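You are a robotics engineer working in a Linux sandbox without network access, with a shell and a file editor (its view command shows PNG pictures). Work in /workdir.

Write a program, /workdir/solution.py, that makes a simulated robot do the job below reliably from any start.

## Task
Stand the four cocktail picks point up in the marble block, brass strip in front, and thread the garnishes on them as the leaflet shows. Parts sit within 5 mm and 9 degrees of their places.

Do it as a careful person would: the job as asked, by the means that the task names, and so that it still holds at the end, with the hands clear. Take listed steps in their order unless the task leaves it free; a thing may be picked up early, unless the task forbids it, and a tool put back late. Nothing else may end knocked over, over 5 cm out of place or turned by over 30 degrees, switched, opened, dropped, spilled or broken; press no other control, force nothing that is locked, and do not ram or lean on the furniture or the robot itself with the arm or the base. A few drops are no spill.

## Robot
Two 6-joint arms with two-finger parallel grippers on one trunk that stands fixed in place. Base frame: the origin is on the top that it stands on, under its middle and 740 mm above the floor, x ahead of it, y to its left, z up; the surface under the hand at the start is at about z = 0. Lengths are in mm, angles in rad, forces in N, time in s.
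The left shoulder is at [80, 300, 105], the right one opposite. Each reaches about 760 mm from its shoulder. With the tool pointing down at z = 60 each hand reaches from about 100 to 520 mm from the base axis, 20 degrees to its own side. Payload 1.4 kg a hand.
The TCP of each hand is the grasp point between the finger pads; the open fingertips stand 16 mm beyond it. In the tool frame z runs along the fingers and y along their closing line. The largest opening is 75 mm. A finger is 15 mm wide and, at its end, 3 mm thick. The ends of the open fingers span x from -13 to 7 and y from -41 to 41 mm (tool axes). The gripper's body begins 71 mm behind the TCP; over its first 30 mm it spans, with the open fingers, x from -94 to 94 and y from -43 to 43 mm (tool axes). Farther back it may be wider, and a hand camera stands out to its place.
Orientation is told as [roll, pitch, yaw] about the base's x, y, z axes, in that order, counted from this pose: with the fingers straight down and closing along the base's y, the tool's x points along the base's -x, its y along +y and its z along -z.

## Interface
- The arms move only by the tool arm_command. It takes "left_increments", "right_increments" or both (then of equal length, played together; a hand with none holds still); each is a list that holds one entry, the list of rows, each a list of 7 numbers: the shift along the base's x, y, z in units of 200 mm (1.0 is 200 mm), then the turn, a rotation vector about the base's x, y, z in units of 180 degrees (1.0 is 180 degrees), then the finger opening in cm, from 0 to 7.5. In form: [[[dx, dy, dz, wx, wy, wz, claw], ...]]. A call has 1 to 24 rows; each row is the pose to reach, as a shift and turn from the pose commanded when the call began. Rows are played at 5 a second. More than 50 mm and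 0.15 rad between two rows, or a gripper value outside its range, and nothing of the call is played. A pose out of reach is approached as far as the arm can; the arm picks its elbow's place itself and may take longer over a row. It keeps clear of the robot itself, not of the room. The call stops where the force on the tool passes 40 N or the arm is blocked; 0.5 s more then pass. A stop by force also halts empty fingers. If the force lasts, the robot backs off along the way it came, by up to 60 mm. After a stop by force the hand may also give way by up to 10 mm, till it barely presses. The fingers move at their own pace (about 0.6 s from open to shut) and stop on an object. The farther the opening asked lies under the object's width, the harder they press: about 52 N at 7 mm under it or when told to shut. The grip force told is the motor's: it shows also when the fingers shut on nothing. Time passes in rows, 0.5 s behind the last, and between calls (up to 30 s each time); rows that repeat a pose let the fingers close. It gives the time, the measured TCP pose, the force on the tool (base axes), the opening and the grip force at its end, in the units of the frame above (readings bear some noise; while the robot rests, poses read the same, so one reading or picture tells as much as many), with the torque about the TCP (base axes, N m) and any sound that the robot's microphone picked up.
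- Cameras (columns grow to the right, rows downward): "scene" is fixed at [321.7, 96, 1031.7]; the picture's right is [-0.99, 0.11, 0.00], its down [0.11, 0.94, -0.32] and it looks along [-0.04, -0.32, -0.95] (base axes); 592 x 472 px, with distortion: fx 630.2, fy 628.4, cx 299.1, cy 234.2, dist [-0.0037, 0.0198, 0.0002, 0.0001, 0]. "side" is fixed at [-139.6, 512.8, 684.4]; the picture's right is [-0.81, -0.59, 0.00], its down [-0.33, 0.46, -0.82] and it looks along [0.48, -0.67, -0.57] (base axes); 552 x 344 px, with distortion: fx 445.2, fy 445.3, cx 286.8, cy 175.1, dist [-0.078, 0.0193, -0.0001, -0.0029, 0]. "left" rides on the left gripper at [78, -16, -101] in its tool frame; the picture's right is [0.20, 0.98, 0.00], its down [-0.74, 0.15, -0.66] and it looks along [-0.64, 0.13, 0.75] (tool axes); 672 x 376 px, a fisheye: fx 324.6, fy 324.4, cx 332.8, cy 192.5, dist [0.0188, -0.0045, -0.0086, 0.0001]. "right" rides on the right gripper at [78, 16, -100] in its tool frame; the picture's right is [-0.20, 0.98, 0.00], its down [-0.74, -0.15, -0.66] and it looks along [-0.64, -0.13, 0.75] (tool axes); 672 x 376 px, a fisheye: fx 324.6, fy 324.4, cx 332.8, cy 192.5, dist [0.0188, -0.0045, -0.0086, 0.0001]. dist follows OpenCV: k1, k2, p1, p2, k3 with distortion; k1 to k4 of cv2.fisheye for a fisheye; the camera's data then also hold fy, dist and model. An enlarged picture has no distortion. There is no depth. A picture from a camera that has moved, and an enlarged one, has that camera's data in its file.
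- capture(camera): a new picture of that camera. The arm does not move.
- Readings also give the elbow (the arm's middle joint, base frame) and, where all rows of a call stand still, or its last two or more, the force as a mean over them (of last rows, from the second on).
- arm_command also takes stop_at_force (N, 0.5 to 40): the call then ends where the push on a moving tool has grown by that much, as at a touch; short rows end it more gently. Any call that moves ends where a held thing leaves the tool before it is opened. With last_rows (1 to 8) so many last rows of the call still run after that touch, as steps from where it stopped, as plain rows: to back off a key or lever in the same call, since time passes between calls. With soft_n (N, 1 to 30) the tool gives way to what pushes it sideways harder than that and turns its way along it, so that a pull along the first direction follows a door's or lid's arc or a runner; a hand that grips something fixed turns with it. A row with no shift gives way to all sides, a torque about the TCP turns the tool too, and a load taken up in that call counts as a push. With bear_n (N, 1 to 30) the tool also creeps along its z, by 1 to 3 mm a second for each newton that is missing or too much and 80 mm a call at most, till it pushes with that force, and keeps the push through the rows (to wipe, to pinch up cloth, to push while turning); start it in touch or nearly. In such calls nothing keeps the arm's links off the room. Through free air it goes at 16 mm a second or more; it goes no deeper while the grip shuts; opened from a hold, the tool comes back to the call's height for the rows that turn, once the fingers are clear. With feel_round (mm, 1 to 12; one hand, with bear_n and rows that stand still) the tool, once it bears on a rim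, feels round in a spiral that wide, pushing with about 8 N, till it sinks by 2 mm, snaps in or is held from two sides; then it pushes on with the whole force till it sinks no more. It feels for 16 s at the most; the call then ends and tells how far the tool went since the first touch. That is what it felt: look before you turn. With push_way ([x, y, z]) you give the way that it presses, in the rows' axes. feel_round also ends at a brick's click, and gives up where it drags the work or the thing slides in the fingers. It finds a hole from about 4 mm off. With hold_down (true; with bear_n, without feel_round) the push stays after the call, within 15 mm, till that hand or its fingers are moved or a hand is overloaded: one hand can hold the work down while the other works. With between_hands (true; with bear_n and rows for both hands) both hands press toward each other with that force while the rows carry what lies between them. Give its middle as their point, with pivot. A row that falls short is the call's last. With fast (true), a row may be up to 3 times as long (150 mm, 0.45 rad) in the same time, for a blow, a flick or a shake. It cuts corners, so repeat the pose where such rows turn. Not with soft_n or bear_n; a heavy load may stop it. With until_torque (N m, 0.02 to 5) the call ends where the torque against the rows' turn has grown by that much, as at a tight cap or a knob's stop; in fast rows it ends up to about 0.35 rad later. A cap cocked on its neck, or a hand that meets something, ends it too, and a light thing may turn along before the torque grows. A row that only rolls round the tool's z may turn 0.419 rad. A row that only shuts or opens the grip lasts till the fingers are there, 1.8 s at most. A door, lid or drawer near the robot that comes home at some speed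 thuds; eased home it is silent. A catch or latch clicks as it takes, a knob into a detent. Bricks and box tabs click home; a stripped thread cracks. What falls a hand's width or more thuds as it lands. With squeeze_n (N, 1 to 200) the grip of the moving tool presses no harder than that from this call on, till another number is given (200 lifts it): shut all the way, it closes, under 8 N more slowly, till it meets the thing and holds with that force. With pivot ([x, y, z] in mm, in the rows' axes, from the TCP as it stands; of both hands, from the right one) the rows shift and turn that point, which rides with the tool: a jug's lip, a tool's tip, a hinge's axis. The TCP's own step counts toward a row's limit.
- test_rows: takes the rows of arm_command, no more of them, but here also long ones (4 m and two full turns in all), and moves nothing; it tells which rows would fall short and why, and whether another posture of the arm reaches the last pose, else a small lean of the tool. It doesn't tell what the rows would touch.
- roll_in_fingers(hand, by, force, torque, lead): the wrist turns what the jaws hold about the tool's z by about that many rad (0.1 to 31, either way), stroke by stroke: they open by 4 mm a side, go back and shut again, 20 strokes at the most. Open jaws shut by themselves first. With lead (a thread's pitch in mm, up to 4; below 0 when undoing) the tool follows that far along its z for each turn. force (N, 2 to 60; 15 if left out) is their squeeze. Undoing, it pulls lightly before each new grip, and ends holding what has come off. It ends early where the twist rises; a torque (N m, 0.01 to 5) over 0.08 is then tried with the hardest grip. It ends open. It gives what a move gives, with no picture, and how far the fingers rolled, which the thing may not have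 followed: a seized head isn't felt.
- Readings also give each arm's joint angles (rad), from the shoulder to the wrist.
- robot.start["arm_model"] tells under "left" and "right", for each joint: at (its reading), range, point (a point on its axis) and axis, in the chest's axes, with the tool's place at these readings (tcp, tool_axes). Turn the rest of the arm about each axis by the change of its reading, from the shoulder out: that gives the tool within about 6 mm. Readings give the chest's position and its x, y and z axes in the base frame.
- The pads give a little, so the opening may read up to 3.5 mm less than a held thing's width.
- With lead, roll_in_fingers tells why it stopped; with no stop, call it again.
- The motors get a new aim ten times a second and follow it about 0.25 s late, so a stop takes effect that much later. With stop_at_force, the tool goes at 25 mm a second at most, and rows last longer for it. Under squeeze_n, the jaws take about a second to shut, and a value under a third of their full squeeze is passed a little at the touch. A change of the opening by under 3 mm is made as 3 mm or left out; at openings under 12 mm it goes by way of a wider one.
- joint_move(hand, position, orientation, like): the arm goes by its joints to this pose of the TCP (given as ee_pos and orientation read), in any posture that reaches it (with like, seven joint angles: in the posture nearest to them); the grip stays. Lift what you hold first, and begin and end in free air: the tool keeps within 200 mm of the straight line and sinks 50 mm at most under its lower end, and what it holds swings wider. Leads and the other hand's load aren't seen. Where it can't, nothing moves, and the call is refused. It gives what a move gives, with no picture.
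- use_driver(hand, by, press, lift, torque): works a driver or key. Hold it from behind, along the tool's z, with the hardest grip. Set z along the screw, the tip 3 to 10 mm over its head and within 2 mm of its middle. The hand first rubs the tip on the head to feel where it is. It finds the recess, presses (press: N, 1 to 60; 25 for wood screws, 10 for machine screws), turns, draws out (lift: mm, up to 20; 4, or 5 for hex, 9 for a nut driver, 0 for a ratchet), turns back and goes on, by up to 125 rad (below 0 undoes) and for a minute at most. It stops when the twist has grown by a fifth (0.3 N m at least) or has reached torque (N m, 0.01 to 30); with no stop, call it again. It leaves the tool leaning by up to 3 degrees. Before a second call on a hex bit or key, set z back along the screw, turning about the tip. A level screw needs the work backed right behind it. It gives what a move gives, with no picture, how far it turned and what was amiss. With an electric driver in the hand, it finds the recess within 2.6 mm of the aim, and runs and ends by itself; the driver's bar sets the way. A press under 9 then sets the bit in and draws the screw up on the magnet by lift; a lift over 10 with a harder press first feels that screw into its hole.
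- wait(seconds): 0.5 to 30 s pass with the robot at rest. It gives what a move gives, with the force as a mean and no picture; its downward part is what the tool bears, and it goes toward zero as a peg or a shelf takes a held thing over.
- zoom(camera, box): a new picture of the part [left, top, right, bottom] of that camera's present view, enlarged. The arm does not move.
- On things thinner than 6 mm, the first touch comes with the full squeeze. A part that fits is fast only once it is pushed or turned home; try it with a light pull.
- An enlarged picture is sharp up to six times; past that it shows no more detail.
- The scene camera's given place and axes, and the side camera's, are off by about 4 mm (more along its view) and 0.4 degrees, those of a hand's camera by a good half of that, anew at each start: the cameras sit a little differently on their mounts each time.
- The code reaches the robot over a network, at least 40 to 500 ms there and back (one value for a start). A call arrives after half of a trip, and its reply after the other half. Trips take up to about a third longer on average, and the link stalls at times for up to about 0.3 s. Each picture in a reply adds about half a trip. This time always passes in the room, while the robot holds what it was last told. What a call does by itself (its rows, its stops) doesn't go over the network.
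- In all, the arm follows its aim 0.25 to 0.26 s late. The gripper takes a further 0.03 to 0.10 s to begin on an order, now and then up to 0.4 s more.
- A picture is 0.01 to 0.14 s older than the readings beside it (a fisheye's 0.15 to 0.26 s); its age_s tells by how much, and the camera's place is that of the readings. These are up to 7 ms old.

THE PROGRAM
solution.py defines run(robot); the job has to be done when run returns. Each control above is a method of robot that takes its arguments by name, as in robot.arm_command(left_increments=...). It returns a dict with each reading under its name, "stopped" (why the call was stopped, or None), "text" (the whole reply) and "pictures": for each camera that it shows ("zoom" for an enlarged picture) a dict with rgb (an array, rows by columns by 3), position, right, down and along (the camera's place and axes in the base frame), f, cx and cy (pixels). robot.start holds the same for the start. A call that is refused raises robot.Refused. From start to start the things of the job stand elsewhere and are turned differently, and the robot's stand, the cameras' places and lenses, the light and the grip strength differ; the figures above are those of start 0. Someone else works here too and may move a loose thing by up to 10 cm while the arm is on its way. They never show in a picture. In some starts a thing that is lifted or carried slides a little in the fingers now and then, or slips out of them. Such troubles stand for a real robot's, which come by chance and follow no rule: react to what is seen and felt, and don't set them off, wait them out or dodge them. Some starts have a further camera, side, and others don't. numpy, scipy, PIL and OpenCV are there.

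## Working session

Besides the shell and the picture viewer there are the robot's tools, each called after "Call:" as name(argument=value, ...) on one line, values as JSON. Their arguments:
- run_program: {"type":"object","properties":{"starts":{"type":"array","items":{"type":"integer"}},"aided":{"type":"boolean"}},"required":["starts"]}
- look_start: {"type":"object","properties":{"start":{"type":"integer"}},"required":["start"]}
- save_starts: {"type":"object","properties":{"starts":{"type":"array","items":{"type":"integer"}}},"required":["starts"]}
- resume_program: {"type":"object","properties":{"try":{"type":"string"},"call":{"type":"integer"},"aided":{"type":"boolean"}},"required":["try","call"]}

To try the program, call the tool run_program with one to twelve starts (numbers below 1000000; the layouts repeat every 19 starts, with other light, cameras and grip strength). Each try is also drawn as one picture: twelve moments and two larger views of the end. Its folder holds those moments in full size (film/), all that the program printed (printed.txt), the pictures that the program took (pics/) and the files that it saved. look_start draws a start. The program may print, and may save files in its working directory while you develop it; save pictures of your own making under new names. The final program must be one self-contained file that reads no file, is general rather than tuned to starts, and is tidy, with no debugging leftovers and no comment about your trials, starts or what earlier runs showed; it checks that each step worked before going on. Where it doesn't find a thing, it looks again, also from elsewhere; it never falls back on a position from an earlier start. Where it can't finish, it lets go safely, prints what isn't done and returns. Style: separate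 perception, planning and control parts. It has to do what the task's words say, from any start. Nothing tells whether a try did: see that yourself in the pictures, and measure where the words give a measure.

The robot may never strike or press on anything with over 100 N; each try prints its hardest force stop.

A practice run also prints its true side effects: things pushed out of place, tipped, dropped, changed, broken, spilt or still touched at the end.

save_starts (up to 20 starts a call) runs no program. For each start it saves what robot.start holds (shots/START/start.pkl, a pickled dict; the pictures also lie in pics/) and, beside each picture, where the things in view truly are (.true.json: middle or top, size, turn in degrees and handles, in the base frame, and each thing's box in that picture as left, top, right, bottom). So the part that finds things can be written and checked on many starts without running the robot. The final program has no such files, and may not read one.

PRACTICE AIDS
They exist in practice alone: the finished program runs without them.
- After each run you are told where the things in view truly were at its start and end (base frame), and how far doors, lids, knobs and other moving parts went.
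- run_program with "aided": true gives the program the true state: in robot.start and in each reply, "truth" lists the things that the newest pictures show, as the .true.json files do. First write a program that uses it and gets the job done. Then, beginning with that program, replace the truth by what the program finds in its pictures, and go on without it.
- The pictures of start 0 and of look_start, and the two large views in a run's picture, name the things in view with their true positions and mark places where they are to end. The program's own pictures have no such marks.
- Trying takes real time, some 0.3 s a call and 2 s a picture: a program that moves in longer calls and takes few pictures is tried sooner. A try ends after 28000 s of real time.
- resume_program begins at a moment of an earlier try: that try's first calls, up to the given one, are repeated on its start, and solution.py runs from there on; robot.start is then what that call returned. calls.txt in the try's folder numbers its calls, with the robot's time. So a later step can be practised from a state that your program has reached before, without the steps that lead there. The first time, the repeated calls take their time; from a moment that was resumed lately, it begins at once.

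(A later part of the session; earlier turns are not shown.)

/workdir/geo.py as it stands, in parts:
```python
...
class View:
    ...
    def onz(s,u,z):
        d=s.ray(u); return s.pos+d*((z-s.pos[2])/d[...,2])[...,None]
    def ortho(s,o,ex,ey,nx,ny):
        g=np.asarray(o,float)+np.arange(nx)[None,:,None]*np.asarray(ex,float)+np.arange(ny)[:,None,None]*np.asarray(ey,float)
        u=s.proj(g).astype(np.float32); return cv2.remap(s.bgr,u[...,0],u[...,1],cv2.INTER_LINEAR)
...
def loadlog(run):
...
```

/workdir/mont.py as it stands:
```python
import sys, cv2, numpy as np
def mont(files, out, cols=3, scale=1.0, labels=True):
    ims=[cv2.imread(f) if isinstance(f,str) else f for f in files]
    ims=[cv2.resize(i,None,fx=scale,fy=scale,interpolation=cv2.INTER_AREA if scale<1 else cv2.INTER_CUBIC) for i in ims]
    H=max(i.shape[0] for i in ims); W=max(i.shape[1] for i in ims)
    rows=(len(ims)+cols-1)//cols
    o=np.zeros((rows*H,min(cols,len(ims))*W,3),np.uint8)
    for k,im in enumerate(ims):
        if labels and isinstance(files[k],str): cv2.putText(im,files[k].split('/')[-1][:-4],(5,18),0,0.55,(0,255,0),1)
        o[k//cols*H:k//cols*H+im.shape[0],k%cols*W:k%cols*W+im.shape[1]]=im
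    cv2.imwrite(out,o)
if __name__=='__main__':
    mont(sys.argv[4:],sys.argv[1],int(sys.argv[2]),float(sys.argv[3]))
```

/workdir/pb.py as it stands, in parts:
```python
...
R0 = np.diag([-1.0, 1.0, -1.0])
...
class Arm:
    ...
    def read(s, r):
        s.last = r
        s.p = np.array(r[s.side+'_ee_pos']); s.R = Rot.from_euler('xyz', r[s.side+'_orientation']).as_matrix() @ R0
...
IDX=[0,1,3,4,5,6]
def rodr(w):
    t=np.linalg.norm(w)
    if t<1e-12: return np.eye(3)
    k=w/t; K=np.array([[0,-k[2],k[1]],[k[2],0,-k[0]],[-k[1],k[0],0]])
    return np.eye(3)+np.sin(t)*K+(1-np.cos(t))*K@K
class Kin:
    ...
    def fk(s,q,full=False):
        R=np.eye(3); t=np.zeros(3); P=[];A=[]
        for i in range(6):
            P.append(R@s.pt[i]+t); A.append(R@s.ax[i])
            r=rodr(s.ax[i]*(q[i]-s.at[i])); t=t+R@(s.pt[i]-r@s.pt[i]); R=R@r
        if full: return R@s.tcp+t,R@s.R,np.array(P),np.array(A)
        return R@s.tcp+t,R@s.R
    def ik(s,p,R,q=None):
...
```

View /workdir/v/a.png

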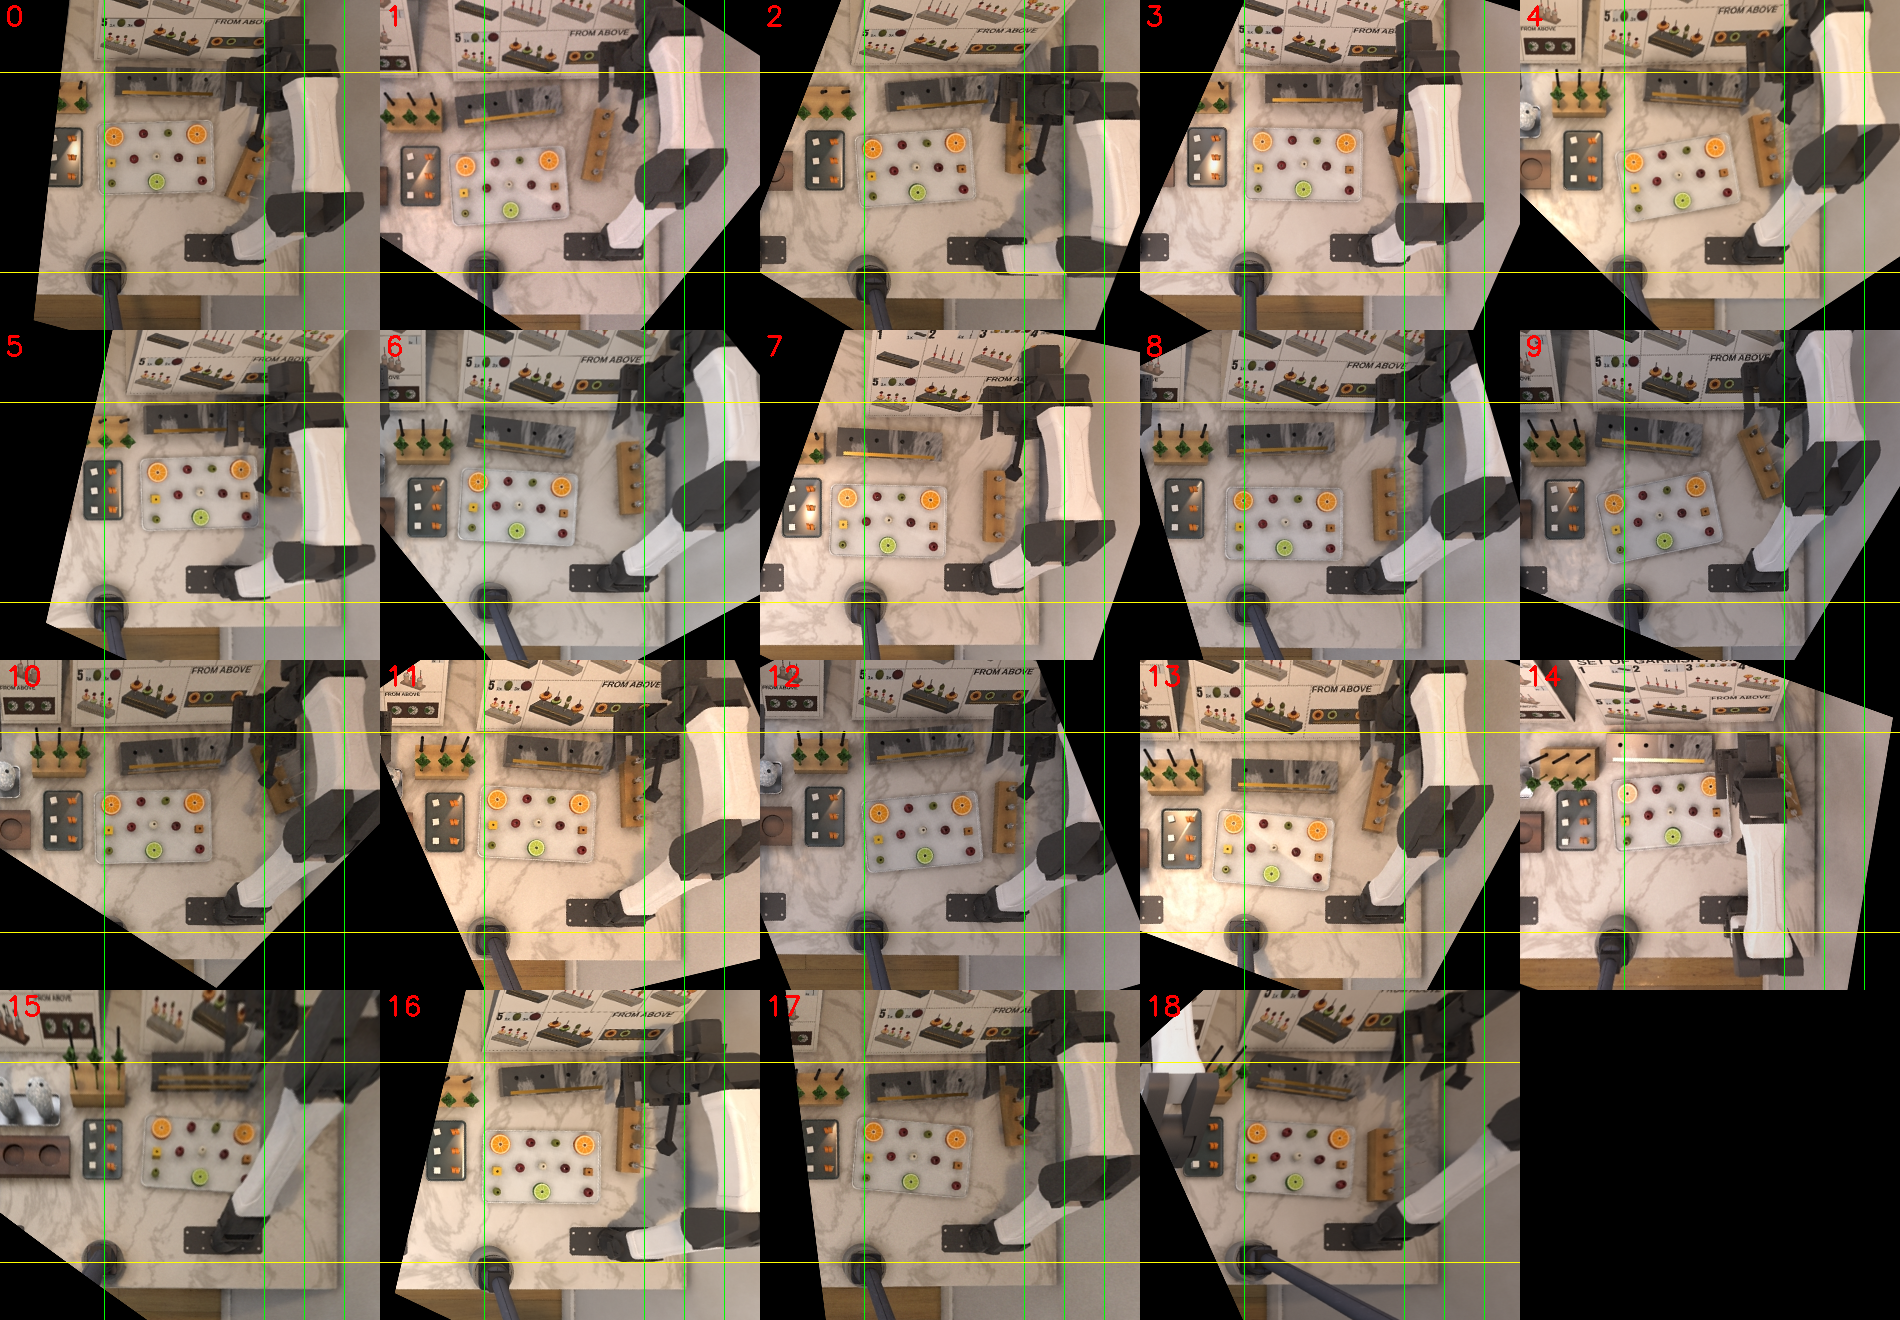

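```bash
cd /workdir && cat > t2.py <<'EOF'
from geo import *
import sys
def grav(K,q):
    p,R,P,A=K.fk(q,True)
    coms=[(1,(P[1]+P[2])/2,1.2),(2,(P[2]+P[3])/2,0.9),(3,(P[3]+P[4])/2,0.45),(4,P[5],0.35),(5,p-R[:,2]*95-R[:,0]*8,0.7)]
    t=np.zeros(6)
    for l,c,m in coms:
        for j in range(l+1): t[j]+=A[j]@np.cross(c-P[j],[0,0,-9.81*m])/1000
    return t
for run in sys.argv[1:]:
    L,V=loadlog(run); V=[v for v in V if v.kind=='right']; K=Kin(L[0][2]); D=pickle.load(open(f'runs/{run}/ba.pkl','rb'))
    G=np.array([grav(K,d[0]) for d in D]); Q=np.array([d[0] for d in D]); qm=Q.mean(0)
    # play state from reading history (interpolated in cartesian)
    S={}; st=np.zeros(6); prev=None; b=0.0027
    for i,l in enumerate(L):
        r=l[2]
        if 'right_ee_pos' in r:
            p=np.array(r['right_ee_pos']); R=Rot.from_euler('xyz',r['right_orientation']).as_matrix()@R0; q=np.array(r['right_joint angles'])[IDX]
            if prev is not None:
                n=8 if np.linalg.norm(p-prev[0])>20 else 1; w=Rot.from_matrix(R@prev[1].T).as_rotvec(); qp=prev[2]
                for k in range(1,n+1):
                    q,_=K.ik(prev[0]+(p-prev[0])*k/n,rodr(w*k/n)@prev[1],qp); st=np.clip(st+(q-qp)/b,-1,1); qp=q
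            prev=(p,R,q)
        S[i]=st.copy()
    S=np.array([S[v.i] for v in V])
    TQ=[]
    for v,q in zip(V,Q):
        p,R,P,A=K.fk(q,True); TQ.append(np.cross(A,p-P)@np.array(v.read['right_force'])/1000+A@np.array(v.read['right_moment']))
    TQ=np.array(TQ)
    def res(x,ret=False):
        o=[];dqs=[]
        for (q,tp,tR,p0,R0_,p,R),g,s,tq in zip(D,G,S,TQ):
            qq=q+x[:6]*0.05+x[12:18]*g*0.01*use[0]+x[18:24]*(q-qm)*0.01*use[1]+x[30:36]*s*0.003*use[2]+x[36:42]*tq*0.01*use[3]+x[42:48]*np.tanh(g/0.1)*0.003*use[4]+x[48:54]*(q-qm)**2*0.005*use[5]
            a,B=K.fk(qq); cp=(p0-tp)@tR+x[6:9]*2.5; cR=rodr(x[9:12]*0.005)@tR.T@R0_
            W=rodr(x[24:27]*0.005); a=W@(a-[250,-100,0])*(1+x[54]*.003)+[250,-100,0]+x[27:30]*0.5; B=W@B
            Bt=R@cR.T; at=p-Bt@cp
            o.append(np.r_[at-a,np.degrees(Rot.from_matrix(Bt@B.T).as_rotvec())*5])
            if ret: dqs.append(np.degrees(K.ik(at,Bt,qq)[0]-K.ik(a,B,qq)[0]))
        if ret: return np.array(o),np.array(dqs)
        return np.r_[np.ravel(o)/0.3,x]
    print(run)
    for use in ([1,0,0,0,0,0],[1,1,0,0,0,0],[1,1,1,0,0,0],[1,1,0,1,0,0],[1,1,1,0,1,0],[1,1,1,1,1,1]):
        x=least_squares(res,np.zeros(55),max_nfev=4).x; o,dq=res(x,True)
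        print(use,'pos',o.std(0)[:3],'rot',o.std(0)[3:]/5,'dq',dq.std(0),'small',o[1:21].std(0)[:3])
    print('off',np.degrees(x[:6]*.05),'cam',x[6:9]*2.5,np.degrees(x[9:12]*.005),'\ncomp deg/Nm',np.degrees(x[12:18]*.01),'gain%',x[18:24],'\nplay',np.degrees(x[30:36]*.003),'tq',np.degrees(x[36:42]*.01),'\ngsign',np.degrees(x[42:48]*.003),'quad',x[48:54],'world',x[24:30],x[54])
EOF
(python3 t2.py 007_start0 > v/o1 &  python3 t2.py 007_start6 007_start14 > v/o2; wait); cat v/o1 v/o2
```

```text
007_start0
[1, 0, 0, 0, 0, 0] pos [0.6  1.07 0.4 ] rot [0.09 0.08 0.14] dq [0.18 0.12 0.17 0.14 0.09 0.08] small [0.39 0.88 0.24]
[1, 1, 0, 0, 0, 0] pos [0.45 0.85 0.41] rot [0.08 0.07 0.12] dq [0.15 0.09 0.16 0.17 0.09 0.12] small [0.39 0.87 0.24]
[1, 1, 1, 0, 0, 0] pos [0.34 0.51 0.35] rot [0.07 0.06 0.07] dq [0.1  0.09 0.14 0.14 0.07 0.12] small [0.26 0.44 0.18]
[1, 1, 0, 1, 0, 0] pos [0.41 0.72 0.34] rot [0.08 0.07 0.1 ] dq [0.13 0.09 0.16 0.16 0.09 0.12] small [0.37 0.8  0.19]
[1, 1, 1, 0, 1, 0] pos [0.34 0.5  0.35] rot [0.07 0.06 0.07] dq [0.1  0.08 0.14 0.14 0.07 0.12] small [0.27 0.44 0.17]
[1, 1, 1, 1, 1, 1] pos [0.32 0.46 0.32] rot [0.07 0.06 0.07] dq [0.09 0.09 0.15 0.14 0.07 0.11] small [0.26 0.41 0.16]
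off [-0.95  0.52 -0.79  1.29  0.79  5.91] cam [ 0.81 -1.1  -1.27] [0.02 0.18 0.09] 
comp deg/Nm [ 0.    0.02  0.19  0.15  0.14 -0.01] gain% [-0.47  0.08  0.23  0.05 -0.41 -0.18] 
play [-0.13 -0.01 -0.   -0.01 -0.06 -0.02] tq [ 0.09  0.07 -0.08  0.1   0.1   0.  ] 
gsign [-0.    0.   -0.    0.02  0.08 -0.01] quad [ 0.1  -0.09 -0.22 -0.15  0.18 -0.56] world [ 0.32 -0.35  4.11  2.07  0.   -0.04] -0.3876841391149439
007_start6
[1, 0, 0, 0, 0, 0] pos [0.56 0.58 0.34] rot [0.07 0.07 0.16] dq [0.12 0.09 0.14 0.11 0.1  0.13] small [0.46 0.66 0.16]
[1, 1, 0, 0, 0, 0] pos [0.56 0.58 0.33] rot [0.07 0.06 0.12] dq [0.12 0.09 0.13 0.1  0.08 0.07] small [0.46 0.66 0.16]
[1, 1, 1, 0, 0, 0] pos [0.38 0.43 0.32] rot [0.06 0.06 0.07] dq [0.08 0.08 0.13 0.1  0.07 0.07] small [0.38 0.57 0.17]
[1, 1, 0, 1, 0, 0] pos [0.56 0.57 0.33] rot [0.06 0.06 0.11] dq [0.12 0.08 0.13 0.09 0.08 0.07] small [0.46 0.64 0.18]
[1, 1, 1, 0, 1, 0] pos [0.37 0.43 0.31] rot [0.06 0.06 0.07] dq [0.08 0.08 0.13 0.1  0.07 0.07] small [0.38 0.57 0.17]
[1, 1, 1, 1, 1, 1] pos [0.37 0.43 0.31] rot [0.06 0.06 0.07] dq [0.08 0.07 0.13 0.1  0.07 0.06] small [0.38 0.56 0.18]
off [-0.04 -0.35  1.62 -1.59 -1.31  2.12] cam [-0.39 -0.21  2.17] [ 0.16 -0.21  0.03] 
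comp deg/Nm [-0.    0.05 -0.15  0.31 -0.13 -0.05] gain% [ 0.17 -0.13 -0.33 -0.55 -1.28 -0.08] 
play [-0.1  -0.02 -0.03 -0.02 -0.07 -0.04] tq [ 0.02 -0.05  0.03 -0.05  0.01 -0.05] 
gsign [ 0.   -0.    0.01  0.02 -0.09 -0.04] quad [-0.03 -0.21  0.02 -0.09  0.08  0.47] world [ 1.16 -0.11 -0.85 -3.35 -3.06 -0.62] 0.5086651777854532
007_start14
[1, 0, 0, 0, 0, 0] pos [0.51 0.74 0.25] rot [0.06 0.06 0.13] dq [0.14 0.06 0.09 0.07 0.08 0.07] small [0.44 0.78 0.2 ]
[1, 1, 0, 0, 0, 0] pos [0.46 0.71 0.22] rot [0.05 0.05 0.11] dq [0.14 0.05 0.08 0.07 0.08 0.05] small [0.43 0.78 0.19]
[1, 1, 1, 0, 0, 0] pos [0.29 0.38 0.2 ] rot [0.04 0.04 0.06] dq [0.07 0.05 0.08 0.07 0.06 0.04] small [0.32 0.51 0.16]
[1, 1, 0, 1, 0, 0] pos [0.44 0.6  0.19] rot [0.05 0.05 0.09] dq [0.12 0.05 0.09 0.07 0.08 0.06] small [0.41 0.69 0.17]
[1, 1, 1, 0, 1, 0] pos [0.28 0.38 0.2 ] rot [0.04 0.04 0.06] dq [0.07 0.05 0.08 0.07 0.06 0.04] small [0.32 0.51 0.16]
[1, 1, 1, 1, 1, 1] pos [0.27 0.35 0.19] rot [0.04 0.04 0.05] dq [0.07 0.05 0.08 0.07 0.06 0.04] small [0.32 0.49 0.15]
off [ 0.08  0.28  0.64 -0.46 -0.17 -3.28] cam [ 0.63 -1.49 -3.3 ] [-0.04 -0.27  0.01] 
comp deg/Nm [ 0.    0.06 -0.09  0.23  0.51 -0.06] gain% [-0.09 -0.35 -0.2  -0.46 -0.2  -0.11] 
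play [-0.13 -0.01 -0.   -0.01 -0.06 -0.04] tq [ 0.05  0.01 -0.03  0.03  0.05  0.02] 
gsign [ 0.    0.    0.    0.03  0.04 -0.05] quad [ 1.52 -0.04 -0.15 -0.22  0.19 -0.14] world [ 0.07 -1.38 -0.04  1.89  2.02  1.16] -0.4141918496221418
```

```bash
cd /workdir && cat > t5.py <<'EOF'
from geo import *
from mont import mont
L,V=loadlog('006_start13'); B={v.i:v for v in V}
def grid(v,o,ex,ey,xr,yr,s,step=10):
    ex=np.array(ex,float); ey=np.array(ey,float)
    im=v.ortho(np.array(o)+ex*xr[0]+ey*yr[1],ex/s,-ey/s,int((xr[1]-xr[0])*s),int((yr[1]-yr[0])*s)); im=cv2.convertScaleAbs(im,alpha=1.35); g=im.copy()
    for x in range(int(np.ceil(xr[0]/step))*step,xr[1],step):
        u=int((x-xr[0])*s); cv2.line(g,(u,0),(u,im.shape[0]),(0,255,0),1); cv2.putText(im,str(x),(u-8,12),0,0.35,(0,0,255),1)
    for y in range(int(np.ceil(yr[0]/step))*step,yr[1],step):
        u=int((yr[1]-y)*s); cv2.line(g,(0,u),(im.shape[1],u),(0,255,0),1); cv2.putText(im,str(y),(0,u-2),0,0.35,(0,0,255),1)
    return cv2.addWeighted(im,0.8,g,0.2,0)
v=B[4]; c=v.onz(np.array([339.5*552/607,286*552/607]),24); print(c)
P=np.array([316,-325,0.]); d=P-v.pos; d[2]=0; d/=np.linalg.norm(d); ex=np.array([d[1],-d[0],0])
a=grid(v,P,ex,[0,0,1],(-20,20),(-10,135),7)
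v=B[9]; t=v.tp+[6,2,-4]
b=grid(v,t+v.tR[:,1]*37.5,v.tR[:,0],-v.tR[:,2],(-110,40),(-30,110),5)
v=B[28]; t=v.tp+[4,5,-4]
c=grid(v,t,v.tR[:,1],-v.tR[:,2],(-80,80),(-30,110),5)
H=max(i.shape[0] for i in (a,b,c)); cv2.imwrite('v/a.png',np.hstack([np.pad(i,((0,H-i.shape[0]),(0,5),(0,0))) for i in (a,b,c)]))
EOF
python3 t5.py
```

```text
[ 317.15 -333.77   24.  ]
```

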